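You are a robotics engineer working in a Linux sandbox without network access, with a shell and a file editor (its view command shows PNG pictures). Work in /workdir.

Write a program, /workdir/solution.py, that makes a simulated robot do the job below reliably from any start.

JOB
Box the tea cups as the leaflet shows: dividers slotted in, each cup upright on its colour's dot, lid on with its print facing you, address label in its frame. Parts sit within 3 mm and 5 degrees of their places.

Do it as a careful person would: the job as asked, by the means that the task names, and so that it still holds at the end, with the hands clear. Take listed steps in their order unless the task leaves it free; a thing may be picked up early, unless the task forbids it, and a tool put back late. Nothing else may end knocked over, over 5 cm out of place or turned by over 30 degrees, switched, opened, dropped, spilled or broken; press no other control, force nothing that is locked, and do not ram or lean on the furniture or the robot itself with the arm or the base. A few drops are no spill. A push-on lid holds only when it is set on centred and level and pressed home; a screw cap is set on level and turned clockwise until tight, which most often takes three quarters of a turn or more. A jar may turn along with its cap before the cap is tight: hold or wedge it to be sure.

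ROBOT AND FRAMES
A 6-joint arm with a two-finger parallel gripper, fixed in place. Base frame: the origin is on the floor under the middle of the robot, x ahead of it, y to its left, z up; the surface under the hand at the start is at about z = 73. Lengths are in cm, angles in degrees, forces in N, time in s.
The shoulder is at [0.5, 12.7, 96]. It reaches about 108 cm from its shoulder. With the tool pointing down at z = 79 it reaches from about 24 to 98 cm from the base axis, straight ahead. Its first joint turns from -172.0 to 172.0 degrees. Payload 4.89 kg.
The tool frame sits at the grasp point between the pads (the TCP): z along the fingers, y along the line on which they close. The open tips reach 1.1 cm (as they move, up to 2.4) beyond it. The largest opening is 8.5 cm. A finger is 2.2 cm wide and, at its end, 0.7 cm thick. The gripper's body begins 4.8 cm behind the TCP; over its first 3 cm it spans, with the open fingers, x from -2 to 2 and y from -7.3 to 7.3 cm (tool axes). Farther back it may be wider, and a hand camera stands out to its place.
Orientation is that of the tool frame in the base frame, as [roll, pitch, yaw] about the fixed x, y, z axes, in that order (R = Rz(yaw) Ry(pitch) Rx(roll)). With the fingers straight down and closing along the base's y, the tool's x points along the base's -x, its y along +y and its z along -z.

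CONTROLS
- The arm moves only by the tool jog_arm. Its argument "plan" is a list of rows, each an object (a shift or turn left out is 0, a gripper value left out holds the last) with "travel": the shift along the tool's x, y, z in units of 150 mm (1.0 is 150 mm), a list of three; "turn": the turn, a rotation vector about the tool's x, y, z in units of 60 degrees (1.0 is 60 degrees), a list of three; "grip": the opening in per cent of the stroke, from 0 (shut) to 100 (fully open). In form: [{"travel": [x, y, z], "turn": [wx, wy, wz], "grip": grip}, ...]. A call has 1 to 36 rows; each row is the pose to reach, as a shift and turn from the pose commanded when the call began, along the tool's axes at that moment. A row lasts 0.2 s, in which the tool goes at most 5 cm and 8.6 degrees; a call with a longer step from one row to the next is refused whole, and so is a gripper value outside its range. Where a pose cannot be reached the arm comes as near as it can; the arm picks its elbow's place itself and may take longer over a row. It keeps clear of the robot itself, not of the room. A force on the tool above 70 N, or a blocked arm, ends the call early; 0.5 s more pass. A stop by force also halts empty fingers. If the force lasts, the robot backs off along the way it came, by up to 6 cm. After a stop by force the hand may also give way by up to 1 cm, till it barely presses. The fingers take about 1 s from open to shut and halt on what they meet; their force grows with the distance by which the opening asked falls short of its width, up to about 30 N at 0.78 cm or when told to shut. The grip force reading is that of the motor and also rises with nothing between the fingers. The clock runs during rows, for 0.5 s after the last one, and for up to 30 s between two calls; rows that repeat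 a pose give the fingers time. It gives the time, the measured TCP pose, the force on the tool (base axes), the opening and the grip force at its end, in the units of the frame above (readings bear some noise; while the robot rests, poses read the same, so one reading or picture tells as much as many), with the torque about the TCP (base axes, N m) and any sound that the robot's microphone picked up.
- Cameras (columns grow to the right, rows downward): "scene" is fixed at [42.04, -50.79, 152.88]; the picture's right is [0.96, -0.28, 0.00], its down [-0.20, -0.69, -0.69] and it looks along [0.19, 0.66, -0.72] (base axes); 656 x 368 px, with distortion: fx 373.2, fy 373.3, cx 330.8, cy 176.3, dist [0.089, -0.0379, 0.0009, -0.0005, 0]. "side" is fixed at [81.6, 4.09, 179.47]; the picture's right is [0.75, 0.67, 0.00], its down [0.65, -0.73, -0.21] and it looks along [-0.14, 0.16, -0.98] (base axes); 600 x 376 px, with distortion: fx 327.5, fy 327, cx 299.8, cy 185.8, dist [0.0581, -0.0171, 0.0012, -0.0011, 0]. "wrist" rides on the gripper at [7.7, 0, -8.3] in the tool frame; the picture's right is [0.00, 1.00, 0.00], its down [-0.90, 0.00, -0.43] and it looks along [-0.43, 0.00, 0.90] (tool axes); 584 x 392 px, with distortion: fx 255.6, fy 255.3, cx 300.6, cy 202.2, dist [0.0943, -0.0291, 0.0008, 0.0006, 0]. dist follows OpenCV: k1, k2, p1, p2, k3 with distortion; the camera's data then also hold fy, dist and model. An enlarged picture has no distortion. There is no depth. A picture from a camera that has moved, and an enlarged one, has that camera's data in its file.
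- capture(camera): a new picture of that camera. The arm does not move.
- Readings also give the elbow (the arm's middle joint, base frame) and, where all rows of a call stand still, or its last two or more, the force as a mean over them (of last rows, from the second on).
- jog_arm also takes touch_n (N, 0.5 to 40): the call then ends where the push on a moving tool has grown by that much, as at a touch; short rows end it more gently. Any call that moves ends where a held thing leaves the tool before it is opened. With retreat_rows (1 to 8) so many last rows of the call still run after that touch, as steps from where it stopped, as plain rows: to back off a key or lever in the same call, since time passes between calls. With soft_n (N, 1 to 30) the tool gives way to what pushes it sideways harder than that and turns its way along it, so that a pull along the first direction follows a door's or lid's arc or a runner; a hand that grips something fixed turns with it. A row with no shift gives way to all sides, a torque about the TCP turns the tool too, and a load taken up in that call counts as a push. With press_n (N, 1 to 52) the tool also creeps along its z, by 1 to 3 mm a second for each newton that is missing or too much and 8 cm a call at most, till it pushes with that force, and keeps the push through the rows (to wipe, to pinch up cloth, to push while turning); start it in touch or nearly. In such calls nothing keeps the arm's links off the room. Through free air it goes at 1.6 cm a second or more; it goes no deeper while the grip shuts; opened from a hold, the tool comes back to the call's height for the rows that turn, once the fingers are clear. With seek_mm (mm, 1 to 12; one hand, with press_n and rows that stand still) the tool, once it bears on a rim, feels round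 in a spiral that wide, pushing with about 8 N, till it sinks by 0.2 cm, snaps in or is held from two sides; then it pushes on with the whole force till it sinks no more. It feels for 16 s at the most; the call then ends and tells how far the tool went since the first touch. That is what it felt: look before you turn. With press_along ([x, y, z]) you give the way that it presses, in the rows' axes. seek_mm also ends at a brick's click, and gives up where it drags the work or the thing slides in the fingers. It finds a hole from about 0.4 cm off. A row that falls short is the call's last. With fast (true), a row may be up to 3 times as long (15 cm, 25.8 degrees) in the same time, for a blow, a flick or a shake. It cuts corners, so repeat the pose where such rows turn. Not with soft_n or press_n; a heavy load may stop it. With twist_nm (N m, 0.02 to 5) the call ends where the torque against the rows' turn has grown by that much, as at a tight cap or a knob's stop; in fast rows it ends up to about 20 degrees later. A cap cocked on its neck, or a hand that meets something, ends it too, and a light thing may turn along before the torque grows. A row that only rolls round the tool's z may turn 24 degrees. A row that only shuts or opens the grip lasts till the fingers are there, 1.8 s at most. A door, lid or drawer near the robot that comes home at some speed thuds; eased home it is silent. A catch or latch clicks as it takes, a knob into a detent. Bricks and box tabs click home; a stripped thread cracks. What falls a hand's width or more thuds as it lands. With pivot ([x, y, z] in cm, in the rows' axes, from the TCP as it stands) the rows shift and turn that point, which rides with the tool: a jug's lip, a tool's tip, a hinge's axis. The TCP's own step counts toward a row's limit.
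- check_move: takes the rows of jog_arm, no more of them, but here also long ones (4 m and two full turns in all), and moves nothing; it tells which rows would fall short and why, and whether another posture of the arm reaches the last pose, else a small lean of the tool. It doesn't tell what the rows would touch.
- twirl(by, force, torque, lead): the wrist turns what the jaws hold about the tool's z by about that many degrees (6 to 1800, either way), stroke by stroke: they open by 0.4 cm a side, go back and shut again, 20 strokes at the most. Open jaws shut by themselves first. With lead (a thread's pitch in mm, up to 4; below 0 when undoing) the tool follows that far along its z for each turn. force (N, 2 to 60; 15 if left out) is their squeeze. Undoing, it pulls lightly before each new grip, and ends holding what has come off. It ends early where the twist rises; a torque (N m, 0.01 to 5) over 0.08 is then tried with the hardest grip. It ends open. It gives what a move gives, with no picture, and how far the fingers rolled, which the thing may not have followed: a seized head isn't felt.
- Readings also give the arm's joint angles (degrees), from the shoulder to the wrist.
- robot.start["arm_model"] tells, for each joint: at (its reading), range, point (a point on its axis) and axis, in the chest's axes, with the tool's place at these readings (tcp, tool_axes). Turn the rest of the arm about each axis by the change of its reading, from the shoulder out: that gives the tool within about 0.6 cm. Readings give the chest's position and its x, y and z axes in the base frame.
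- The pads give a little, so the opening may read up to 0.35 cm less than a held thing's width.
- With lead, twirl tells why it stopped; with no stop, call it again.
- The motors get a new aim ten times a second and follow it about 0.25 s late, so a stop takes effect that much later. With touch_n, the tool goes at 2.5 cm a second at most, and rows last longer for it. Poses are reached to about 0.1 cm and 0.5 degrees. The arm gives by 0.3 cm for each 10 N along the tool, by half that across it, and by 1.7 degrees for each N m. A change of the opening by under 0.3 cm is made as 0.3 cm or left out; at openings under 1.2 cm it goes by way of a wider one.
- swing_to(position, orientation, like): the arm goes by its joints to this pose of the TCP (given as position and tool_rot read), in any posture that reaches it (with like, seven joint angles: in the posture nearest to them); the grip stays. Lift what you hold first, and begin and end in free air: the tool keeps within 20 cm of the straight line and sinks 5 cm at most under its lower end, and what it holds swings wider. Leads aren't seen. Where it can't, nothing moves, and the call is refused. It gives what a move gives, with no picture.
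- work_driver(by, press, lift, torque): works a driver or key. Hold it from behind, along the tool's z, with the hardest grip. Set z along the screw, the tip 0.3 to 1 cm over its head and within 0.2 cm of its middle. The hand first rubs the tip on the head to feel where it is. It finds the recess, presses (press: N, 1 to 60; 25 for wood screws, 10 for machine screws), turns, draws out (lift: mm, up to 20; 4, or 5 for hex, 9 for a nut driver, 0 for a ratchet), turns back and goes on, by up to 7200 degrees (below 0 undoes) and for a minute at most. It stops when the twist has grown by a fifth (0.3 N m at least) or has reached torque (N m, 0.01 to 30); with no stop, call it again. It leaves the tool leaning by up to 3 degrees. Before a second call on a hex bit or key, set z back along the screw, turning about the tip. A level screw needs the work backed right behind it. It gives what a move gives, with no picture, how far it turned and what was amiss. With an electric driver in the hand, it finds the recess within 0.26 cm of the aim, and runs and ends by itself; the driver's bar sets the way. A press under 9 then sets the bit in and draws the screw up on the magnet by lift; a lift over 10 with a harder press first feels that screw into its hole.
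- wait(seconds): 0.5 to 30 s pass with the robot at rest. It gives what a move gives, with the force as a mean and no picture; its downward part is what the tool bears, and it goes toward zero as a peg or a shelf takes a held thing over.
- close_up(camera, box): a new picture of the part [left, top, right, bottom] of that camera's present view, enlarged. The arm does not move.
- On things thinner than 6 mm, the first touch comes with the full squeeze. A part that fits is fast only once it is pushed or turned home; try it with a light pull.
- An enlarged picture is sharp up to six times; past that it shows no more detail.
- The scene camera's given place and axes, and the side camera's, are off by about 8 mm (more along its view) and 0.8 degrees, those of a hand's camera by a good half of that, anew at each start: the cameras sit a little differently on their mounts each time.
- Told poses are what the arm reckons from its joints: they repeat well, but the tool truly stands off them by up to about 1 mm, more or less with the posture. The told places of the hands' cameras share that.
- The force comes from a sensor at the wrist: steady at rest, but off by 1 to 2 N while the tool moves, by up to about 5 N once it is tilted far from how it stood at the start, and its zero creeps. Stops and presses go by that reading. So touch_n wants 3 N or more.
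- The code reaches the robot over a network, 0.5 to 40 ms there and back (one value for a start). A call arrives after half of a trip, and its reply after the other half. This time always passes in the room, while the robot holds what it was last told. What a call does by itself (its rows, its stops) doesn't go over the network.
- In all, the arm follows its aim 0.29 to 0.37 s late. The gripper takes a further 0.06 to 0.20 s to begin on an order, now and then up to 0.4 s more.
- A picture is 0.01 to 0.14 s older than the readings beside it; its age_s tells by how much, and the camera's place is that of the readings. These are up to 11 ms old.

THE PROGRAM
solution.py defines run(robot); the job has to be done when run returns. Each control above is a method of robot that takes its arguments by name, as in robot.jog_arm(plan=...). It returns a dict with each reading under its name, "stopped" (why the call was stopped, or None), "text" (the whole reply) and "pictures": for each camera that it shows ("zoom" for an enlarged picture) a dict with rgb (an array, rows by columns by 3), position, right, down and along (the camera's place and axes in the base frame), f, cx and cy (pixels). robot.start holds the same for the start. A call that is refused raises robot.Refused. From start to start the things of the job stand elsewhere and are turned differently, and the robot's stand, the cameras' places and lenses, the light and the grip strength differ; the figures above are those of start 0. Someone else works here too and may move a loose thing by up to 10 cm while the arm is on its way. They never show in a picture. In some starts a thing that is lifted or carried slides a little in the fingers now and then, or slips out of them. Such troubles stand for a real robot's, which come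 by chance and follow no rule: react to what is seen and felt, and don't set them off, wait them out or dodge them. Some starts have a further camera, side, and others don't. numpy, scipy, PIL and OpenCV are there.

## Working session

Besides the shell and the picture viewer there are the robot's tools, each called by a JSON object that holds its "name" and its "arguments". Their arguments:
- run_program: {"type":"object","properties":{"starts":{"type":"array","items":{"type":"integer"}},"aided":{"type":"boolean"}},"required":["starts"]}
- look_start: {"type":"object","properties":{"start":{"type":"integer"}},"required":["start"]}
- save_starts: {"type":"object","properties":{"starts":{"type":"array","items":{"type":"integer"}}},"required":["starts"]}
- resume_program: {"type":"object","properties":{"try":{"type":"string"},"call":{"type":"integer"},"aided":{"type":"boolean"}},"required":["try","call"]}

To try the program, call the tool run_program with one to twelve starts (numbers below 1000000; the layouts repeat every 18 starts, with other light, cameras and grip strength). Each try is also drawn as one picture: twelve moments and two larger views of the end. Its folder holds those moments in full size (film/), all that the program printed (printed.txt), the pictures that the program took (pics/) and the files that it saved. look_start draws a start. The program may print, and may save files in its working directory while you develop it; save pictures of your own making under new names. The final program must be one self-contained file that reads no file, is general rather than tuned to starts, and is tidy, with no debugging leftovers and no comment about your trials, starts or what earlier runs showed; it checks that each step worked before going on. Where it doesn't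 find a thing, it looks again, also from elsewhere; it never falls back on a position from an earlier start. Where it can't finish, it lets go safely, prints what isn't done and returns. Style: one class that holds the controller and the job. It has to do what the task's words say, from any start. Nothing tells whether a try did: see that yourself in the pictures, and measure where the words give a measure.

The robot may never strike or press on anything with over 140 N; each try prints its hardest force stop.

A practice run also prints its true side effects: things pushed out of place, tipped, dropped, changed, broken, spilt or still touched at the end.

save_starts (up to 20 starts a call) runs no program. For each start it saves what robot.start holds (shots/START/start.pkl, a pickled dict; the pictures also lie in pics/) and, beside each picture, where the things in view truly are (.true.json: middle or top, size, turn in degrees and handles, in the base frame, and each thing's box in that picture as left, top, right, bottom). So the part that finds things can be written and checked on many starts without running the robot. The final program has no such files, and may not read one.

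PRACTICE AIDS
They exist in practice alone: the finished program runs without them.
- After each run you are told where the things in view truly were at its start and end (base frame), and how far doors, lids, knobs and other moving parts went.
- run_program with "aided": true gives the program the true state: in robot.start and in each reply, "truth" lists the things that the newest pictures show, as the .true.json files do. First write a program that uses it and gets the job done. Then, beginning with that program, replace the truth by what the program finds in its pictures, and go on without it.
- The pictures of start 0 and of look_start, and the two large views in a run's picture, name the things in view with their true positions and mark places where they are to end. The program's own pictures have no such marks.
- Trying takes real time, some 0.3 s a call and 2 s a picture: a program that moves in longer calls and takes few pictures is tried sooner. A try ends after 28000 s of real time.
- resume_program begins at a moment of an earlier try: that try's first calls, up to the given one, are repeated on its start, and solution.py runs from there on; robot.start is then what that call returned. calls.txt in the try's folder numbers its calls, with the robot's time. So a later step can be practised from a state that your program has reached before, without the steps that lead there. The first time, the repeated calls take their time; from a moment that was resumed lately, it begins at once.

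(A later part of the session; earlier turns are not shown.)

View /workdir/v/m.png

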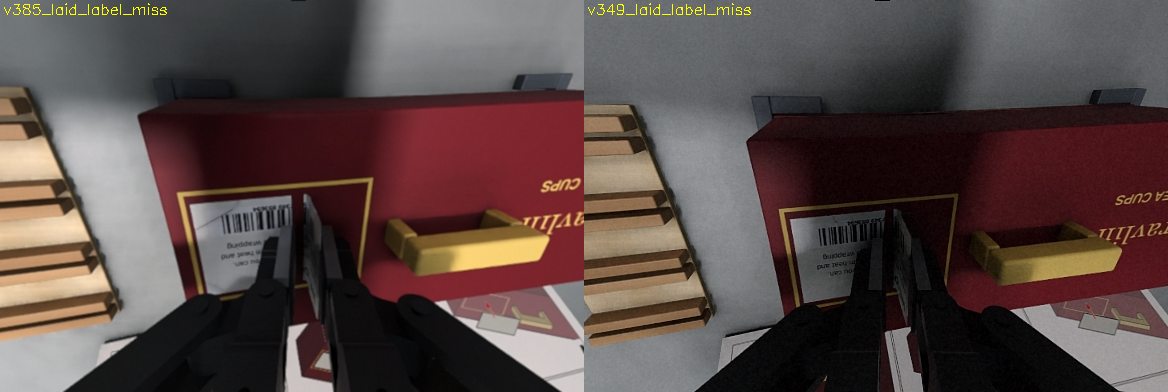

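```bash
cd /workdir && cat src/00_head.py && cat src/10_helpers.py
```

```text
"""Pack ten tea cups into their gift box: dividers, cups, lid, address label.

Lengths are in cm, angles in degrees, forces in N; places are in the base frame.
"""
from contextlib import suppress
from functools import partial
from itertools import product
from types import SimpleNamespace

import cv2
import numpy as np
from scipy import ndimage
from scipy.optimize import least_squares
from scipy.signal import fftconvolve
from scipy.spatial.transform import Rotation

X, Y, Z = np.eye(3)

# The hand; a step is the way gone in one row of a move.
STROKE = 8.5
CAMERA_AT = np.array([7.7, 0.0, -8.3])
CAMERA_TILT = 25.4
ROLL_LIMIT = 168.0
FREE_STEP, CARRY_STEP = 3.4, 1.0
TRIES = 5

# The box; heights count from the table, and the far row of cells comes first.
TABLE_ABOUT = 73.0
FLOOR, WALL = 1.3, 5.3
PITCH = 4.9
DOT_RADIUS = 1.41
BOX_HALF = np.array([5.57, 12.9])
CELLS = np.array([[row * PITCH / 2, col * PITCH, 0.0] for row in (1, -1) for col in range(-2, 3)])
HUES = {"red": 358, "yellow": 45, "green": 140, "blue": 220}

# The parts.
LONG, SHORT = 25.0, 10.3
NOTCHES = PITCH * np.array([-1.5, -0.5, 0.5, 1.5])
DIVIDER_HEIGHT, DIVIDER_THICKNESS = 4.0, 0.3
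RACK_TOP, RACK_HEIGHT = 4.48, 2.2
CUP_HEIGHT, CUP_WAIST, CUP_RADIUS, CUP_BORE, CUP_FOOT = 6.2, 5.3, 2.1, 1.75, 1.66
LID_HALF, LID_HEIGHT, LID_SEAT = np.array([13.25, 5.93]), 6.9, 1.2
HANDLE_HALF, HANDLE_HEIGHT = np.array([3.1, 0.7]), 2.7
FRAME_AT, FRAME_HALF, FRAME_LINE = 8.42, np.array([4.1, 2.9]), 0.2
LABEL_HALF, LABEL_HEIGHT = np.array([3.7, 2.5]), 3.52
LABEL_THIRD, LABEL_PINCH, LABEL_PLAY = 2.47, 2.05, 1.0
LEAFLET_WIDTH, LEAFLET_LEAN = 42.8, 60.0

# Slopes of the label's far, middle and near third as it is let down, and as the hand then stands up over it.
LETTING_DOWN = np.vstack([np.linspace((62, 62, 62), (0, 21, 62), 12), (0, 15, 62), (0, 10, 62)])
STANDING_UP = np.linspace((0, 10, 62), (0, 4, 102), 12)

# Shifts along the box's x and y, and twists, tried in turn where a part meets a rim.
NUDGES = np.array([(0, 0, 0), (0, 1, 0), (0, -1, 0), (1, 0, 0), (-1, 0, 0), (0, 0, 1), (0, 0, -1),
                   (1, 1, 0), (-1, -1, 0), (-1, 1, 0), (1, -1, 0),
                   (0, 2, 0), (0, -2, 0), (2, 0, 0), (-2, 0, 0)]) * (0.12, 0.11, 0.5)


# -------------------------------------------------------------------- geometry

def turn(axis, degrees):
    """Rotation matrix about a unit axis."""
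    return Rotation.from_rotvec(np.asarray(axis, float) * degrees, degrees=True).as_matrix()


def turn_vector(matrix):
    return Rotation.from_matrix(matrix).as_rotvec(degrees=True)


def heading(vector):
    return np.degrees(np.arctan2(vector[1], vector[0]))


def wrap(angle, period=360.0):
    return (angle + period / 2) % period - period / 2


def angle_between(first, second):
    return np.degrees(np.arctan2(np.linalg.norm(np.cross(first, second)), first @ second))


def rotation_onto(first, second):
    """The least rotation that turns the first direction into the second."""
    axis = np.cross(first, second)
    return turn(axis / max(np.linalg.norm(axis), 1e-12), angle_between(first, second))


def flat(vector):
    """Length in the horizontal plane."""
    return np.linalg.norm(np.asarray(vector)[..., :2], axis=-1)


def within(miss, distance, degrees):
    """Whether a miss, a shift with a turn, is known and no greater than this."""
    return bool(miss) and flat(miss[0]) < distance and abs(miss[1]) < degrees


def at_height(point, z):
    return np.array([point[0], point[1], z], float)


def outside(along, across, half):
    """The distance beyond a rectangle's outline; below 0 within it."""
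    return np.maximum(np.abs(along) - half[0], np.abs(across) - half[1])


def circle(count):
    angles = np.arange(count) * 2 * np.pi / count
    return np.stack([np.cos(angles), np.sin(angles), np.zeros(count)], 1)


def rectangle(half, step=0.25, inset=0.35):
    """Points on the outline of a level rectangle, with their anticlockwise tangents."""
    points, tangents = [], []
    for quarter in range(4):
        out, ahead = turn(Z, 90 * quarter)[:, :2].T
        span = half[1 - quarter % 2] - inset
        for t in np.linspace(-span, span, int(2 * span / step)):
            points.append(out * half[quarter % 2] + ahead * t)
            tangents.append(ahead)
    return np.array(points), np.array(tangents)


def placed(outline, place, axes):
    return place + outline[0] @ axes.T, outline[1] @ axes.T


def level_grid(centre, half, step):
    """Points of a level plane round the centre; rows run along x and columns along y."""
    xs, ys = (np.arange(-int(h / step), int(h / step) + 1) * step for h in np.broadcast_to(half, 2))
    return np.asarray(centre, float) + xs[:, None, None] * X + ys[None, :, None] * Y


# -------------------------------------------------------------------- the hand

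def facing(yaw=0.0, pitch=0.0, lean=0.0):
    """Tool axes, fingers down. At yaw 0 the camera is on the robot's side; pitch below 0 points away from it.

    The lean is the slope of the line on which the jaws close.
    """
    return Rotation.from_euler("ZXY", [yaw, lean, pitch], degrees=True).as_matrix() * [-1.0, 1.0, -1.0]


def pinching(yaw, elevation):
    """Tool axes that point along the yaw and down by the elevation, with one finger over the other."""
    return turn(Z, yaw) @ turn(Y, elevation - 90) @ facing(90)


def tip_reach(opening):
    """How far the fingertips stand beyond the TCP at this opening."""
    return np.sqrt(5.71 ** 2 - (opening / 2 - 0.6) ** 2) - 3.28


def hand_points(opening):
    """Points on the hand's surface, in the tool frame."""
    half, tip = opening / 2, tip_reach(opening)
    profile = np.array([(3.75, 0, -10), (2.0, 0, -7.8), (2.0, 0, -4.8), (2.0, half + 0.4, -1.8), (1.1, half, -1.6),
                        (1.1, half, tip), (1.1, half + 0.7, tip), (1.1, half + 1.3, tip - 0.8), (1.4, half + 1.3, -1.2),
                        (1.4, half + 3.2, -2.2), (2.0, max(half + 3.7, 6.2), -5.5), (2.0, 7.3, -7.8),
                        (3.75, 3.75, -10)])
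    camera = np.array([(3.75, 1.5, -9.3), (6.3, 1.5, -9.3), (8.8, 1.5, -8.2), (9.8, 1.5, -10.6), (7.3, 1.5, -11.7)])
    cable = np.array([(-2.0, 1.5, -8.2), (-5.7, 1.5, -8.2), (-5.7, 1.5, -12.0)])

    def dense(corners):
        return np.concatenate([np.linspace(a, b, 4)[:-1] for a, b in zip(corners, corners[1:])] + [corners[-1:]])

    return np.concatenate([dense(profile) * (x, y, 1) for x in (-1, 0, 1) for y in (-1, 1)]
                          + [dense(part) * (1, y, 1) for part in (camera, cable) for y in (-1, 0, 1)])


# -------------------------------------------------------------------- pictures

def make_view(picture, mount=np.zeros(6), opening=STROKE):
    """A picture with its camera model; mount corrects the told place and axes of the camera."""
    left, _, right = np.linalg.svd(np.array([picture[k] for k in ("right", "down", "along")], float).T)
    view = SimpleNamespace(
        rgb=np.asarray(picture["rgb"], np.float32), opening=opening,
        told_place=np.array(picture["position"], float), told_axes=left @ right,
        focal=np.array([picture["f"], picture.get("fy", picture["f"])], float),
        middle=np.array([picture["cx"], picture["cy"]], float),
        dist=np.array(picture.get("dist", np.zeros(5)), float))
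    remount(view, mount)
    return view


def remount(view, mount):
    view.place = view.told_place + view.told_axes @ mount[:3]
    view.axes = view.told_axes @ Rotation.from_rotvec(mount[3:], degrees=True).as_matrix()


def project(view, points):
    """Pixels of the points; those behind or far beside the camera land outside the picture."""
    local = (np.asarray(points, float) - view.place) @ view.axes
    depth = np.maximum(local[..., 2], 1e-3)
    x, y = local[..., 0] / depth, local[..., 1] / depth
    k1, k2, p1, p2, k3 = view.dist
    r = np.minimum(x * x + y * y, 2.5)
    gain = 1 + r * (k1 + r * (k2 + r * k3))
    bent = np.stack([x * gain + np.clip(2 * p1 * x * y + p2 * (r + 2 * x * x), -0.1, 0.1),
                     y * gain + np.clip(2 * p2 * x * y + p1 * (r + 2 * y * y), -0.1, 0.1)], -1)
    return np.clip(bent * view.focal + view.middle, -1e4, 1e4)


def in_picture(view, points):
    pixels = project(view, points)
    return np.all((pixels >= 2) & (pixels <= np.array(view.rgb.shape[1::-1]) - 3), axis=-1)


def shows(view, points):
    """Whether the points lie in the picture and clear of the fingers: above, between or beside them."""
    local = (np.asarray(points, float) - view.place) @ view.axes
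    depth = np.maximum(local[..., 2], 1e-3)
    aside, down = np.abs(local[..., 0]) / depth, local[..., 1] / depth
    above, between = down < 0.08 + 0.006 * view.opening, aside < view.opening / 24
    beside = (aside > 0.16 + view.opening / 10) & (down < 0.27)
    return in_picture(view, points) & (above | between | beside)


def sample(view, points):
    """Colours at a two-dimensional array of points."""
    pixels = project(view, points).astype(np.float32)
    colours = cv2.remap(view.rgb, pixels[..., 0], pixels[..., 1], cv2.INTER_CUBIC, borderMode=cv2.BORDER_REPLICATE)
    return np.clip(colours, 0, 255)


# -------------------------------------------------------------------- colours

def light(rgb):
    return np.log(rgb + 12)


def saturation(rgb):
    return (rgb.max(-1) - rgb.min(-1)) / (rgb.max(-1) + 12)


def hue(rgb):
    return np.degrees(np.arctan2(np.sqrt(3) * (rgb[..., 1] - rgb[..., 2]),
                                 2 * rgb[..., 0] - rgb[..., 1] - rgb[..., 2])) % 360


def colour_name(rgb):
    """The name of the prevailing colour among the samples."""
    rgb = np.median(rgb.reshape(-1, 3), axis=0)
    if (rgb.max() - rgb.min()) / (rgb.max() + 3) < 0.36:
        return "white"
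    return min(HUES, key=lambda name: abs(wrap(hue(rgb) - HUES[name])))


def tinted(rgb, middle, spread, least):
    """From 0 to 1, how surely a colour has about that hue and at least that saturation."""
    return (np.clip((saturation(rgb) - least) / 0.1, 0, 1)
            * np.clip((spread - np.abs(wrap(hue(rgb) - middle))) / 8, 0, 1))


def card_brown(rgb):
    return tinted(rgb, 32, 24, 0.15)


def maroon(rgb):
    return tinted(rgb, 350, 24, 0.2)


# -------------------------------------------------------------------- fitting outlines

def slope(values, step, order=1, blur=0.7):
    """A derivative along each row of samples, per pixel; the samples lie step pixels apart."""
    return ndimage.gaussian_filter1d(values, blur / step, 1, order=order, mode="nearest") / step ** order


def peak_offsets(score, offsets):
    """For each row of scores, the offset of its peak (between the samples) and the peak's height."""
    rows = np.arange(len(score))
    best = np.clip(np.argmax(score, 1), 1, score.shape[1] - 2)
    before, peak, after = score[rows, best - 1], score[rows, best], score[rows, best + 1]
    shift = np.clip(0.5 * (after - before) / np.maximum(2 * peak - before - after, 1e-9), -1, 1)
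    return offsets[best] + shift * (offsets[1] - offsets[0]), peak


def any_edge(rgb, step, _scale=None):
    return np.linalg.norm(slope(light(rgb), step), axis=-1)


def rising_edge(rgb, step, _scale):
    return slope(np.sqrt(rgb.max(-1)), step) / 4


def paper_edge(rgb, step, _scale):
    white = rgb.min(-1)
    return -2 * slope(white, step) / (white.max(1, keepdims=True) + 12)


def gold_line(rgb, step, scale):
    """How clearly the frame's line runs through each sample, at scale pixels to the centimetre."""
    blur = max(0.8, 0.4 * FRAME_LINE * scale)
    return -slope(np.sqrt(np.maximum(rgb[..., 1] - 0.6 * rgb[..., 2], 0) + 4) / 3, step, 2, blur) * blur ** 2


def fit_outline(views, model, state, reaches, response=any_edge, weights=None):
    """Fit a model's edges to the pictures. The model gives points and tangents for a state and a view.

    Returns the state and the share of the model's visible points that found an edge where the fit puts it.
    """
    start = state = np.array(state, float)
    weights = np.full(len(state), 0.05) if weights is None else np.asarray(weights)
    for reach in reaches:
        marks, count = [], 0
        for view in views:
            points, tangents = model(state, view)
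            index = np.flatnonzero(shows(view, points))
            if len(index) < 3:
                continue
            pixels = project(view, points[index])
            normals = (project(view, points[index] + 0.01 * tangents[index]) - pixels)[:, ::-1] * [-1, 1]
            normals /= np.linalg.norm(normals, axis=1, keepdims=True) + 1e-12
            scale = view.focal[0] / np.median((points[index] - view.place) @ view.axes[:, 2])
            span = max(reach * scale, 1.2)
            offsets = np.linspace(-1, 1, 81) * (span + 3 + 0.15 * scale)
            rays = (pixels[:, None] + normals[:, None] * offsets[None, :, None]).astype(np.float32)
            rgb = cv2.remap(view.rgb, rays[..., 0], rays[..., 1], cv2.INTER_CUBIC, borderMode=cv2.BORDER_REPLICATE)
            inside = np.abs(offsets) <= span
            shift, strength = peak_offsets(
                response(np.clip(rgb, 0, 255), offsets[1] - offsets[0], scale)[:, inside], offsets[inside])
            found = (strength > 0.04) & (np.abs(shift) < 0.95 * span)
            marks.append((view, index[found], (pixels + normals * shift[:, None])[found], normals[found], scale))
            count += len(index)
        if count == 0 or sum(len(mark[1]) for mark in marks) < 2 * len(state):
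            return state, 0.0

        def misfit(state):
            return np.concatenate([np.sum((project(view, model(state, view)[0][index]) - pixels) * normals, 1) / scale
                                   for view, index, pixels, normals, scale in marks] + [weights * (state - start)])

        fit = least_squares(misfit, state, loss="cauchy", f_scale=reach / 5)
        state = fit.x
    limits = np.concatenate([np.full(len(mark[1]), max(0.05, 0.6 / mark[4])) for mark in marks])
    return state, np.sum(np.abs(fit.fun[:len(limits)]) < limits) / count


def fit_level(views, outline, thing, reaches, response):
    """The place and yaw near the thing's at which a level outline fits the pictures; its size may give a little."""
    height = thing.place[2]
    state, share = fit_outline(views, lambda p, _: placed(outline, at_height(p, height), turn(Z, p[2]) * p[3]),
                               [*thing.place[:2], thing.yaw, 1], reaches, response, [0.05, 0.05, 0.005, 5])
    return SimpleNamespace(place=at_height(state, height), yaw=state[2], share=share * (abs(state[3] - 1) < 0.04))


# -------------------------------------------------------------------- matching templates

def edge_field(rgb):
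    """The direction of the edges in a picture as doubled angles, of length near 1 where an edge is clear."""
    logs = ndimage.gaussian_filter(light(rgb), (0.8, 0.8, 0))
    slopes = np.gradient(logs, axis=0) + 1j * np.gradient(logs, axis=1)
    return np.sum(slopes ** 2, -1) / (np.sum(np.abs(slopes) ** 2, -1) + 0.04 ** 2)
< truncated lines 355-402 >
... > least))
    return sorted(map(tuple, found), key=lambda index: -score[index])


# -------------------------------------------------------------------- finding the box and the leaflet

def find_dot_grid(view, centre, half):
    """The likeliest middle and turn of the two rows of coloured dots, with a score."""
    step = 0.25
    grid = level_grid(at_height(centre, TABLE_ABOUT + FLOOR), half, step)
    rgb = sample(view, grid)
    vivid = np.clip(saturation(rgb), 0.2, 0.5) / 0.3 * in_picture(view, grid)
    r = np.abs(radii(2.3, step))
    inner, outer = r < 1.1, (r > 1.7) & (r < 2.3)
    spots = np.clip(fftconvolve(vivid, inner / inner.sum() - outer / outer.sum(), "same"), 0, 0.7)
    best = (0.0, None, 0.0)
    for yaw in range(-30, 31, 3):
        score = sum(ndimage.shift(spots, -cell[:2] / step, order=0) for cell in CELLS @ turn(Z, yaw).T) / 0.7
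        index = np.unravel_index(np.argmax(score), score.shape)
        if score[index] > best[0]:
            best = (score[index], grid[index], float(yaw))
    return best


def find_dot(view, centre, reach):
    """The middle of the dark ring round a dot near this place, or None where too little of it shows."""
    rays = circle(40)
    for span in (reach, 0.3, 0.25):
        offsets = np.linspace(max(DOT_RADIUS - span, 0.3), DOT_RADIUS + span, 41)
        points = centre + rays[:, None] * offsets[None, :, None]
        if not in_picture(view, points).all():
            return None
        light = np.log(sample(view, points).max(-1) + 10)
        ridge = ndimage.gaussian_filter1d(light, 0.08 / (offsets[1] - offsets[0]), axis=1, order=2, mode="nearest")
        ring = centre + rays * peak_offsets(ridge, offsets)[0][:, None]
        fit = least_squares(lambda p: np.append(flat(ring[:, :2] - p[:2]) - p[2], 0.3 * (p[2] - DOT_RADIUS)),
                            [centre[0], centre[1], DOT_RADIUS], loss="cauchy", f_scale=0.04)
        centre = at_height(fit.x, centre[2])
    return centre if np.mean(np.abs(fit.fun) < 0.06) > 0.8 and abs(fit.x[2] - DOT_RADIUS) < 0.15 else None


def find_leaflet(views, centre, half):
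    """The middle of the leaflet's lower edge, which lies at the centre's height, and the way it leans back."""
    grid = level_grid(centre, half, 0.25)

    def brighter(rgb):
        return np.clip(ndimage.gaussian_filter(light(rgb.min(-1)), 1, order=(1, 0)) / 0.06, -1, 1)

    def foot(along, across):
        strip, past = np.exp(-(along / 0.3) ** 2), np.abs(across) - LEAFLET_WIDTH / 2
        return mean_over(strip * (past < 0)) - 0.3 * mean_over(strip * (past > 0.3) * (past < 3))

    score, yaw = match(grid, LEAFLET_WIDTH / 2 + 3, np.arange(-20, 20.1, 1), (blend(views, grid, brighter), foot))
    index = np.unravel_index(np.argmax(score), score.shape)
    up, side, _ = (turn(Z, yaw[index]) @ turn(Y, -LEAFLET_LEAN)).T
    ys = np.arange(-50, 50, 0.2)
    sheet = grid[index] + np.arange(1, 12)[:, None, None] * up + ys[:, None] * side
    rises = [slope(light(sample(view, sheet).min(-1)), 1, blur=2) * shows(view, sheet) for view in views]
    rise = np.clip(np.array(rises) / 0.06, -1, 1).mean((0, 1))
    width = round(LEAFLET_WIDTH / 0.2)
    middle = ys[np.argmax(rise[:-width] - rise[width:])] + LEAFLET_WIDTH / 2
    return SimpleNamespace(place=grid[index] + side * middle, yaw=yaw[index], score=score[index])


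# -------------------------------------------------------------------- finding dividers

def thin_lines(rgb):
    """From 0 to 1, how clearly a thin bright line of the dividers' colour runs through each sample."""
    logs = light(rgb[..., :2]).mean(-1)
    xx, xy, yy = (ndimage.gaussian_filter(logs, 1.3, order=order) for order in ((2, 0), (1, 1), (0, 2)))
    brown = np.maximum(card_brown(rgb), card_brown(ndimage.gaussian_filter(rgb, (2, 2, 0))))
    on_lid = ndimage.maximum_filter(ndimage.grey_opening(maroon(rgb), 3), 9)
    return np.clip((np.hypot(xx - yy, 2 * xy) - xx - yy) / 0.08, 0, 1) * brown * (1 - on_lid)


def find_dividers(views, centre, half, length):
    """Standing dividers of this length whose top edges lie at the centre's height, the clearest first."""
    grid = level_grid(centre, half, 0.12)

    def weights(along, across):
        strip, past = np.exp(-(across / 0.16) ** 2), np.abs(along) - length / 2
        return mean_over(strip * (past < 0)) - 0.5 * mean_over(strip * (past > 0.2) * (past < 1.5))

    score, yaw = match(grid, length / 2 + 1.5, range(0, 180, 2), (blend(views, grid, thin_lines), weights))
    return [SimpleNamespace(place=grid[index], yaw=yaw[index], length=length, score=score[index])
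            for index in peaks(score, 0.3, int(6 / 0.12))]


def measure_divider(view, divider):
    """The divider's place and yaw from a picture taken nearly in its plane, or None where it is not there."""
    along, across, _ = turn(Z, divider.yaw).T
    half = divider.length / 2
    ts, ss = np.arange(-half + 0.2, half - 0.1, 0.1), np.arange(-50, 51) * 0.025
    pixel = np.linalg.norm(divider.place - view.place) / view.focal[0]
    rgb = sample(view, divider.place + ts[:, None, None] * along + ss[None, :, None] * across)
    edges = np.minimum(any_edge(rgb, 0.025 / pixel), 0.3)
    tops = np.sqrt(np.roll(edges, 6, 1) * np.roll(edges, -6, 1)) * card_brown(rgb) * light(rgb[..., 0])
    ends = np.arange(-36, 37) / 2
    first, last = (grid[..., None] for grid in np.meshgrid(ends, ends, indexing="ij"))
    columns = 50 + first + (last - first) * (ts + half) / (2 * half)
    score = ndimage.map_coordinates(tops, [np.arange(len(ts)) + 0 * columns, columns], order=1).mean(-1)
    first, last = ends[list(np.unravel_index(np.argmax(score), score.shape))] * 0.025
    yaw = divider.yaw + np.degrees((last - first) / (2 * half))
    place, along = divider.place + across * (first + last) / 2, turn(Z, yaw) @ X

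    # Its place along that line comes from the long one's notches, or from the short one's end away from the camera.
    offsets = np.arange(-60, 61) * 0.025
    if divider.length == LONG:
        rgb = sample(view, place + along * np.add.outer(NOTCHES, offsets)[..., None])
        marks = slope(light(rgb[..., 0]), 0.025, 2, 0.15) / 200
    else:
        lanes = across * np.array([-0.06, 0, 0.06])[:, None, None]
        rgb = sample(view, place + along * (half + offsets)[:, None] + lanes)
        tint = rgb[..., 0] - rgb[..., 2]
        marks = -slope(tint, 0.025 / pixel, blur=1.0) / max(tint.max(), 5) / 3
    (shift,), (strength,) = peak_offsets(marks.sum(0)[None, 10:-10], offsets[10:-10])
    if score.max() < 0.4 or strength < 0.04:
        return None
    return SimpleNamespace(place=place + along * shift, yaw=yaw, length=divider.length)


# -------------------------------------------------------------------- finding cups

def upright(cup):
    return cup.axis[2] > 0.95


def cup_middle(cup):
    return cup.place - cup.axis * CUP_HEIGHT / 2


def bore_outline(centre):
    rays = circle(48)
    return centre + rays * CUP_BORE, np.cross(Z, rays)


def cup_outline(rim, axis, view):
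    """Points and tangents on the silhouette of a cup."""
    side = np.cross(axis, view.place - rim)
    side /= np.linalg.norm(side)
    arc = np.linspace(0.3, np.pi - 0.3, 14)
    profiles = [(np.linspace(0.2, CUP_WAIST - 0.1, 12), np.full(12, CUP_RADIUS)),
                np.linspace((CUP_WAIST, CUP_RADIUS), (CUP_HEIGHT, CUP_FOOT), 6)[1:-1].T]
    curves = [rim - np.outer(depths, axis) + np.outer(widths, side) * sign
              for depths, widths in profiles for sign in (1, -1)]
    for end, radius, out in ((rim, CUP_RADIUS, axis), (rim - axis * CUP_HEIGHT, CUP_FOOT, -axis)):
        bulge = np.cross(axis, side) * np.sign((view.place - end) @ out)
        curves.append(end + radius * (np.outer(np.cos(arc), side) + np.outer(np.sin(arc), bulge)))
    return np.concatenate(curves), np.concatenate([np.gradient(curve, axis=0) for curve in curves])


def find_cups(views, centre, half):
    """Upright cups whose rims lie at the centre's height, the clearest first."""
    grid = level_grid(centre, half, 0.1)
    offsets = radii(CUP_RADIUS + 0.3, 0.1)
    ring = sum(np.exp(-((np.abs(offsets) - radius) / 0.1) ** 2) for radius in (CUP_BORE, CUP_RADIUS))
    kernel = mean_over(ring) * np.exp(-2j * np.angle(offsets))
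    score = blend(views, grid, lambda rgb: fftconvolve(edge_field(rgb), kernel, "same").real, 1.8)
    cups = []
    for index in peaks(score, 0.57, 35):
        watching = [view for view in views if shows(view, bore_outline(grid[index])[0]).mean() > 0.8]
        place, share = fit_outline(watching, lambda p, _: bore_outline(at_height(p, centre[2])), grid[index][:2],
                                   (0.25, 0.12), rising_edge)
        place = at_height(place, centre[2])
        if share > 0.3:
            inside = place + circle(24)[None] * np.array([1.3, 1.6, 1.9])[:, None, None]
            colour = colour_name(np.array([sample(view, inside) for view in watching]))
            cups.append(SimpleNamespace(place=place, axis=Z, colour=colour, share=share))
    return cups


def find_fallen_cups(views, centre, half):
    """Places at the centre's height, and yaws, where something like a cup lies on its side; the clearest first."""
    grid = level_grid(centre, half, 0.15)

    def outline(along, across):
        sides = np.exp(-((np.abs(across) - CUP_RADIUS) / 0.25) ** 2) * (np.abs(along) < 2.5)
        ends = np.exp(-((np.abs(along) - CUP_HEIGHT / 2) / 0.5) ** 2) * (np.abs(across) < 1.3)
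        return 0.7 * mean_over(ends) - mean_over(sides)

    score, yaw = match(grid, 5, range(0, 180, 6), (blend(views, grid, edge_field, 0.6), outline))
    return [(grid[index], yaw[index]) for index in peaks(score, 0.8, 20)]


def fit_fallen_cup(views, middle, yaw):
    """The cup that lies about there, with its mouth whichever way along the yaw fits better; None if none does."""
    def pose(state):
        axis = turn(Z, state[3]) @ turn(Y, state[4]) @ X
        return state[:3] + axis * CUP_HEIGHT / 2, axis

    views = sorted((view for view in views if shows(view, middle + circle(8) * 3).all()),
                   key=lambda view: np.linalg.norm(view.place - middle))[:5]
    state, share = max((fit_outline(views, lambda state, view: cup_outline(*pose(state), view), [*middle, way, 0],
                                    (0.8, 0.4, 0.2), any_edge, [0.05, 0.05, 0.3, 0.003, 0.02])
                        for way in (yaw, yaw + 180)), key=lambda fit: fit[1])
    if share < 0.5:
        return None
    rim, axis = pose(state)
    top = state[:3] + np.linspace(-2, 2, 9)[:, None, None] * axis + circle(6) * 0.8 + Z * 1.6
    return SimpleNamespace(place=rim, axis=axis, colour=colour_name(np.array([sample(view, top) for view in views])))


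# -------------------------------------------------------------------- finding the lid and the label

def find_lid(views, centre, half):
    """The lid whose top lies at the centre's height; its yaw points from the handle to the frame."""
    grid = level_grid(centre, half, 0.25)

    def top(along, across):
        beyond = outside(along, across, LID_HALF)
        return mean_over(beyond < 0) - 0.5 * mean_over((beyond > 0.2) * (beyond < 1.5))

    def frame(along, across):
        beyond = np.abs(outside(along - FRAME_AT, across, FRAME_HALF))
        return mean_over(beyond < 0.25) - mean_over((beyond > 0.5) * (beyond < 1.0))

    def card(rgb):
        return ndimage.grey_closing(maroon(rgb), 5)

    def gilding(rgb):
        logs = light(rgb[..., 1])
        return np.clip((logs - ndimage.grey_opening(logs, 5)) / 0.4, 0, 1) * ndimage.maximum_filter(maroon(rgb), 5)

    score, yaw = match(grid, 17, range(0, 360, 3),
                       (blend(views, grid, card), top), (blend(views, grid, gilding), frame))
    index = np.unravel_index(np.argmax(score), score.shape)
    return SimpleNamespace(place=grid[index], yaw=yaw[index], score=score[index])


def fit_lid(views, lid, reaches):
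    """The lid's pose, fitted to the line of its frame from a guess; None where the pictures don't bear it out."""
    points, tangents = rectangle(FRAME_HALF)
    outline = points + X * FRAME_AT, tangents

    def pose(state):
        return lid.place + lid.axes @ state[:3], lid.axes @ turn(state[3:], 1)

    state, share = fit_outline(views, lambda state, _: placed(outline, *pose(state)), np.zeros(6), reaches, gold_line,
                               [0.05, 0.05, 0.05, 0.02, 0.01, 0.01])
    place, axes = pose(state)
    return SimpleNamespace(place=place, axes=axes, yaw=heading(axes[:, 0])) if share > 0.6 else None


def find_labels(views, centre, half):
    """Places where a label may lie at the centre's height, the clearest first; the yaw is the way its text reads."""
    grid = level_grid(centre, half, 0.15)

    def paper(rgb):
        logs = light(rgb.min(-1))
        sheet = ndimage.grey_closing(logs, 7)
        return np.clip((logs - ndimage.minimum_filter(sheet, 9)) / 0.12, 0, 1) * (saturation(rgb) < 0.2)

    def ink(rgb):
        logs = light(rgb.max(-1))
        return np.clip((ndimage.grey_closing(logs, 7) - logs) / 0.2, 0, 1)

    def margin(along, across):
        beyond = outside(along, across, LABEL_HALF)
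        return mean_over((beyond < -0.08) * (beyond > -0.4)) - mean_over((beyond > 0.1) * (beyond < 0.45))

    def barcode(along, across):
        bars = outside(along, across + 1.4, (2.5, 0.45)) < 0
        return mean_over(bars) - mean_over(np.abs(outside(along, across, LABEL_HALF)) < 0.3)

    score, yaw = match(grid, 5.2, range(0, 360, 4),
                       (blend(views, grid, paper), margin), (blend(views, grid, ink), barcode))
    return [SimpleNamespace(place=grid[index], yaw=yaw[index], score=score[index]) for index in peaks(score, 0.3, 60)]


def fit_label(view, near, thirds, reach=0.45):
    """The level label within reach of a guess, fitted by the outline of these thirds; None where it is not seen."""
    points, tangents = rectangle(LABEL_HALF, 0.15, 0.25)
    part = np.isin(np.round(points[:, 0] / LABEL_THIRD), thirds)
    label = fit_level([view], (points[part], tangents[part]), near, np.geomspace(reach, 0.12, 4), paper_edge)
    margin = label.place + (points[part] * 0.9) @ turn(Z, label.yaw).T
    return label if label.share > 0.7 and colour_name(sample(view, margin[None])) == "white" else None


def label_path(goal, slopes):
    """Tool poses that give the label's thirds these slopes while its far edge rests where it is to end.

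    The goal has the label's place and yaw, and the depth to which its near third is pinched.
    """
    along = turn(Z, goal.yaw) @ X
    lengths = LABEL_THIRD + np.array([0, 0, tip_reach(0) - goal.pinch])
    runs, rises = np.cos(np.radians(slopes)) @ lengths, np.sin(np.radians(slopes)) @ lengths
    return [(goal.place + along * (LABEL_HALF[0] - back) + Z * rise, pinching(goal.yaw, row[2]))
            for back, rise, row in zip(runs, rises, slopes)]


# -------------------------------------------------------------------- the controller and the job
```

```bash
cd /workdir && cat src/20_ctrl.py
```

```text
class Trouble(Exception):
    """A step did not work."""


class CupBoxer:
    """The arm's controller and the packing job."""

    def __init__(self, robot):
        self.robot = robot
        self.reading = robot.start
        self.aim, self.aim_axes = self.pose()
        self.mount = np.zeros(6)
        self.balance = np.ones(3)
        self.table = TABLE_ABOUT
        self.box = self.box_axes = self.box_yaw = self.dot_colours = None
        self.lid = self.leaflet = self.ground = self.load = None
        self.cups, self.dividers, self.racks, self.labels = [], [], [], []
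        self.measure_arm(robot.start)

    # ---------------------------------------------------------------- the arm

    def measure_arm(self, start):
        """Link lengths from the arm's model."""
        model = start["arm_model"]
        points, axes = np.array(model["point"]), np.array(model["axis"])
        side = axes[1]

        def in_plane(vector):
            return np.linalg.norm(vector - side * (vector @ side))

        wrist = points[5] + axes[5] * ((points[6] - points[5]) @ axes[5])
        self.arm = SimpleNamespace(
            shoulder=np.array(start["chest position"]) + points[0],
            length=in_plane(points[3] - points[1]) + in_plane(points[4] - points[3]),
            offset=(wrist - points[0]) @ side,
            link=np.linalg.norm(wrist - points[5]),
            tool=np.linalg.norm(np.array(model["tcp"]) - wrist))

    def posture(self, place, axes):
        """How the arm stands for a pose: the reach left over, the last joint's angle and the wrist's joints."""
        arm = self.arm
        wrist = place - axes[:, 2] * arm.tool
        out = wrist - arm.shoulder
        side = turn(Z, heading(out) - np.degrees(np.arcsin(min(1.0, arm.offset / flat(out))))) @ Y
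        link = np.cross(axes[:, 2], side)
        link /= np.linalg.norm(link)
        bend = wrist - link * arm.link
        forearm = bend - side * arm.offset
        roll = np.degrees(np.arctan2(axes[:, 1] @ link, -axes[:, 0] @ link))
        return SimpleNamespace(spare=arm.length - np.linalg.norm(forearm - arm.shoulder), roll=roll,
                               joints=np.array([wrist, bend, (bend + forearm) / 2, forearm]))

    def reaches(self, place, axes, spare=0.3):
        posture = self.posture(place, axes)
        return posture.spare > spare and abs(posture.roll) < ROLL_LIMIT

    def within_reach(self, place, axes, spare=1.0):
        """The place, drawn toward the robot as far as the arm needs."""
        place = np.array(place, float)
        inward = at_height(self.arm.shoulder - place, 0)
        inward /= np.linalg.norm(inward)
        for _ in range(200):
            if self.posture(place, axes).spare > spare:
                break
            place += inward * 0.25
        return place

    def pose(self):
        return (np.array(self.reading["position"], float),
                Rotation.from_euler("xyz", self.reading["tool_rot"], degrees=True).as_matrix())

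    def follow(self, poses, opening=None, free=True, **options):
        """Run through the poses, one to a row. Returns why the arm stopped early, or None."""
        while poses:
            rows = []
            for place, axes in poses[:36]:
                rotation = turn_vector(self.aim_axes.T @ axes)
                if np.linalg.norm(rotation) > 140:
                    break
                rows.append({"travel": (self.aim_axes.T @ (place - self.aim) / 15).tolist(),
                             "turn": (rotation / 60).tolist()})
            if opening is not None:
                rows[0]["grip"] = float(np.clip(100 * opening / STROKE, 0, 100))
            self.reading = self.robot.jog_arm(plan=rows, **options)
            self.aim, self.aim_axes = poses[len(rows) - 1]
            poses = poses[len(rows):]
            place, axes = self.pose()
            twist = turn_vector(axes @ self.aim_axes.T)
            miss = max(np.linalg.norm(place - self.aim) / 0.25, np.linalg.norm(twist) / 0.7)
            stop = self.reading["stopped"] or (free and miss > 3 and "the arm fell short")
            if stop or free:
                # The rows count from the robot's own aim, so the aim kept here is eased toward the readings.
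                trust = 1.0 if stop or miss > 1 else 0.2
                self.aim = self.aim + trust * (place - self.aim)
                self.aim_axes = turn(twist, trust) @ self.aim_axes
            self.check_load()
            if stop:
                return stop
        return None

    def holds(self, width):
        return width - min(0.45, width / 2) < self.reading["opening"] < width + 0.3 and self.reading["finger_force"] > 5

    def check_load(self):
        """Raise a trouble if the thing that should be in the jaws is gone."""
        if self.load and not self.holds(self.load.width):
            load, self.load = self.load, None
            self.set_jaws(0)
            if not self.holds(load.width):
                raise Trouble(f"{load.name} slipped out of the fingers")
            self.load = load

    def line(self, start, start_axes, place, axes, step):
        """Poses along a straight line; the tool rolls the way round that its last joint allows."""
        swing = turn_vector(rotation_onto(start_axes[:, 2], axes[:, 2]))
        roll = turn_vector((turn(swing, 1) @ start_axes).T @ axes)[2]
        joint_roll = self.posture(place, axes).roll - self.posture(start, start_axes).roll
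        roll = joint_roll + wrap(roll - joint_roll)
        count = int(np.ceil(max(np.linalg.norm(place - start) / step,
                                np.hypot(roll, np.linalg.norm(swing)) / min(8.0, 3 * step + 2), 1)))
        return [(start + (place - start) * t, turn(swing, t) @ start_axes @ turn(Z, roll * t))
                for t in np.arange(1, count + 1) / count]

    def move(self, place, axes=None, opening=None, step=CARRY_STEP):
        """Go straight through free air."""
        poses = self.line(self.aim, self.aim_axes, place, self.aim_axes if axes is None else axes, step)
        self.go(poses, opening)

    def go(self, poses, opening=None):
        stop = self.follow(poses + poses[-1:], opening)
        if stop:
            raise Trouble(f"a move ended early: {stop}")

    def home_in(self, place, axes):
        """Go to a pose nearby and take out what the arm is left off by."""
        for _ in range(3):
            self.move(place, axes, step=0.5)
            at, turned = self.pose()
            if np.linalg.norm(at - place) < 0.05 and np.linalg.norm(turn_vector(turned.T @ axes)) < 0.16:
                break
            self.aim, self.aim_axes = at, turned

    def travel(self, place, axes, height, opening=None):
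        """Rise to this height over the table, cross over in front of the leaflet and come down to the pose."""
        start = at_height(self.aim, max(self.table + height, self.aim[2]))
        end = at_height(place, max(self.table + height, place[2]))
        corners = [(start, self.aim_axes), (end, axes), (place, axes)]
        if self.leaflet and (flat(end - start) > 6 or np.linalg.norm(turn_vector(axes.T @ self.aim_axes)) > 10):
            corners[1:1] = [(self.before_leaflet(*corner), corner[1]) for corner in corners[:2]]
        poses = [(self.aim, self.aim_axes)]
        for corner in corners:
            if np.linalg.norm(corner[0] - poses[-1][0]) > 0.01 or not np.allclose(corner[1], poses[-1][1]):
                poses += self.line(*poses[-1], *corner, CARRY_STEP if self.load else FREE_STEP)
        self.go([(self.within_reach(p, a, 0.1), a) for p, a in poses[1:] or poses], opening)

    def before_leaflet(self, place, axes):
        """The place, drawn toward the robot till the hand can turn there without meeting the leaflet's plane."""
        points = np.array([place - Z * 7, place, place - axes[:, 2] * 8.5, *self.posture(place, axes).joints])
        gaps = self.over_leaflet(points) - [2.5, 6, 11, 8, 8, 8, 8]
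        return place + X * min(0.0, gaps.min()) / np.sin(np.radians(LEAFLET_LEAN))

    def over_leaflet(self, points):
        return (points - self.leaflet.place) @ turn(Z, self.leaflet.yaw) @ turn(Y, -LEAFLET_LEAN) @ Z

    def lower(self, place, force=4, step=0.4):
        """Go to the place until the tool touches. Returns how far above it the tool ends."""
        self.follow(self.line(self.aim, self.aim_axes, place, self.aim_axes, step), touch_n=force, free=False)
        return self.pose()[0][2] - place[2]

    def set_jaws(self, opening):
        self.follow([(self.aim, self.aim_axes)] * 3, opening, free=False)

    def grip(self, place, width, name, askew=0.0):
        """Come down to the place and close the jaws on a thing of this width.

        A thing that may sit askew, and so much wider, is raised a little so that the pads can square it up.
        """
        if self.lower(place, force=5, step=0.5) > 0.3:
            raise Trouble(f"the fingers met something above {name}")
        opening = self.reading["opening"]
        self.set_jaws(0)
        if askew and width - 0.45 < self.reading["opening"] < width + askew:
            self.aim = self.pose()[0]
            self.move(self.aim + Z, step=0.2)
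        if not self.holds(width):
            self.lower(place)
            self.set_jaws(opening)
            raise Trouble(f"the jaws missed {name}")
        self.load = SimpleNamespace(name=name, width=width, place=place, axes=self.aim_axes)

    def release(self, play=1.3):
        """Open the jaws by the play and rise clear of what they held."""
        self.load = None
        self.set_jaws(self.reading["opening"] + play)
        self.move(self.within_reach(self.aim + Z * 4.5, self.aim_axes, 0.1), step=1.5)

    def slide_in(self, place, axes, enough, step=0.3, after_miss=None):
        """Lower the held part from just over its place till it is within enough of it, nudging it past rims."""
        for x, y, twist in NUDGES:
            goal = place + self.box_axes @ [x, y, 0]
            self.home_in(at_height(goal, self.aim[2]), turn(Z, twist) @ axes)
            left = self.lower(goal - Z * 0.15, step=step) - 0.15
            if left < enough:
                return
            self.move(self.aim + Z * 0.8, step=0.4)
            if after_miss:
                after_miss(left)
        raise Trouble(f"{self.load.name} does not go into its place")

    def feel_in(self, place):
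        """Lower the held part to its place; where it meets a rim, let the arm feel round for the way in."""
        for _ in range(4):
            if self.lower(place - Z * 0.3, step=0.3) < 1.3:
                return
            self.follow([(self.aim, self.aim_axes)] * 3, free=False, press_n=10, seek_mm=4)
            self.aim, self.aim_axes = self.pose()
        raise Trouble(f"{self.load.name} does not go into its place")

    def push_down(self, top, force):
        """Push with the shut fingertips on a surface that belongs at top. Returns how far above that it ends."""
        place = top + Z * tip_reach(0)
        self.travel(place + Z * 3.2, facing(self.box_yaw + 45), place[2] + 3.2 - self.table, 0)
        return self.lower(place - Z * 0.8, force, 0.3) - 0.8

    def stand_clear(self):
        """Put a held thing back where it was taken, let go and rise."""
        with suppress(Trouble):
            if self.load:
                self.travel(self.load.place + Z * 4, self.load.axes, self.aim[2] - self.table + 7)
                self.slide_in(self.load.place, self.load.axes, 1.0)
        with suppress(Trouble):
            if self.load:
                self.release()
            self.move(self.within_reach(at_height(self.aim, max(self.aim[2], self.table + 16)), self.aim_axes, 0.1))

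    # ---------------------------------------------------------------- the cameras

    def look(self):
        picture = self.robot.capture(camera="wrist")["pictures"]["wrist"]
        view = make_view(picture, self.mount, self.reading["opening"])
        view.rgb /= self.balance
        return view

    def viewpoint(self, target, distance, yaw=0.0, pitch=0.0, above=0.0):
        """The pose from which the wrist camera has the target at this distance, so many degrees above its middle."""
        axes = facing(yaw, pitch)
        sight = axes @ turn(Y, above - CAMERA_TILT) @ Z
        return target - sight * distance - axes @ CAMERA_AT, axes

    def look_at(self, target, distance, yaw=0.0, pitch=0.0, above=0.0):
        """Look from that viewpoint, or from the nearest one that is in reach and clear, with the jaws open."""
        for pitch in np.arange(pitch, -46, -5):
            place, axes = self.viewpoint(target, distance, yaw, pitch, above)
            if flat(self.within_reach(place, axes) - place) < 0.1 * distance:
                break
        place = self.within_reach(place, axes)
        while self.leaflet and self.room(place, axes, STROKE) < 1.5:
            place = self.within_reach(place + Z - X / 2, axes)
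        self.travel(place, axes, 18, STROKE)
        return self.look()

    # ---------------------------------------------------------------- the box

    def in_box(self, point):
        return self.box + np.asarray(point, float) @ self.box_axes.T

    def box_guesses(self):
        """Places where a picture shows something like the dots, the clearest first; then from further viewpoints."""
        views = [make_view(picture) for picture in self.robot.start["pictures"].values()]
        for y in (None, 10, -25, 40, -50):
            if y is not None:
                self.travel(np.array([60, y, self.table + 45]), facing(), 35, STROKE)
                views = [self.look()]
            guesses = [find_dot_grid(view, [72, 0], (40, 70)) for view in views]
            for score, centre, yaw in sorted(guesses, key=lambda guess: -guess[0]):
                if score > 5.5:
                    yield centre, yaw

    def find_box(self):
        for centre, yaw in self.box_guesses():
            place, axes = self.viewpoint(centre, 38, 0, 12)
            self.travel(self.within_reach(place, axes), axes, 30, STROKE)
            score, centre, yaw = find_dot_grid(self.look(), centre, 25)
            if score > 6 and self.calibrate(centre, yaw):
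                return
        raise Trouble("the box was not found")

    def calibrate(self, centre, yaw):
        """Fit the box's pose and the wrist camera's mounting to the dots, seen from several sides."""
        views = [self.look_at(centre, distance, side, pitch, 4) for side, pitch, distance in (
            (45, 15, 28), (90, 22, 33), (90, -8, 31), (0, 12, 25), (-45, 15, 28), (-90, 22, 33), (-90, -8, 31))]
        views += [self.look_at(centre + Y * y, 30, 0, 16, 4) for y in (-15, 15)]
        guesses = [find_dot_grid(view, centre, 16) for view in views]
        dots = [middle + CELLS @ turn(Z, turned).T for _, middle, turned in guesses]
        state = np.concatenate([np.zeros(6), centre, [0, 0, yaw]])

        def layout(state):
            for view in views:
                remount(view, state[:6])
            return state[6:9] + CELLS @ turn(state[9:], 1).T

        for reach in (0.6, 0.3):
            seen = [(view, cell, find_dot(view, dot, reach)) for view, guess in zip(views, dots)
                    for cell, dot in enumerate(guess)]
            seen = [(view, cell, project(view, dot)) for view, cell, dot in seen if dot is not None]
            if len(seen) < 25:
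                return False

            def misfit(state):
                model = layout(state)
                return np.concatenate([project(view, model[cell]) - pixel for view, cell, pixel in seen]
                                      + [0.2 * state[:6], 0.3 * state[9:11]])

            fit = least_squares(misfit, state, loss="cauchy" if reach < 0.5 else "soft_l1", f_scale=0.4)
            state = fit.x
            dots = [layout(state)] * len(views)
        if len({cell for _, cell, _ in seen}) < len(CELLS) or np.median(np.abs(fit.fun)) > 0.5:
            return False
        self.mount, self.box, self.box_yaw, self.box_axes = state[:6], state[6:9], state[11], turn(Z, state[11])
        self.table = self.box[2] - FLOOR
        pixels = np.concatenate([view.rgb[::4, ::4].reshape(-1, 3) for view in views]) + 1
        self.balance = self.balance * np.median(pixels / pixels.mean(1, keepdims=True), axis=0)
        self.dot_colours = [self.dot_colour([view for view, c, _ in seen if c == cell], dots[0][cell])
                            for cell in range(len(CELLS))]
        return True

    @staticmethod
    def dot_colour(views, dot):
        """The dot's colour, taken against the floor round it."""
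        points = dot + circle(16)[None] * np.array([0.5, 0.9, 1.8])[:, None, None]
        colours = [sample(view, points) for view in views]
        return colour_name(np.array([200 * rgb[:2] / np.median(rgb[2] + 1, axis=0) for rgb in colours]))
```

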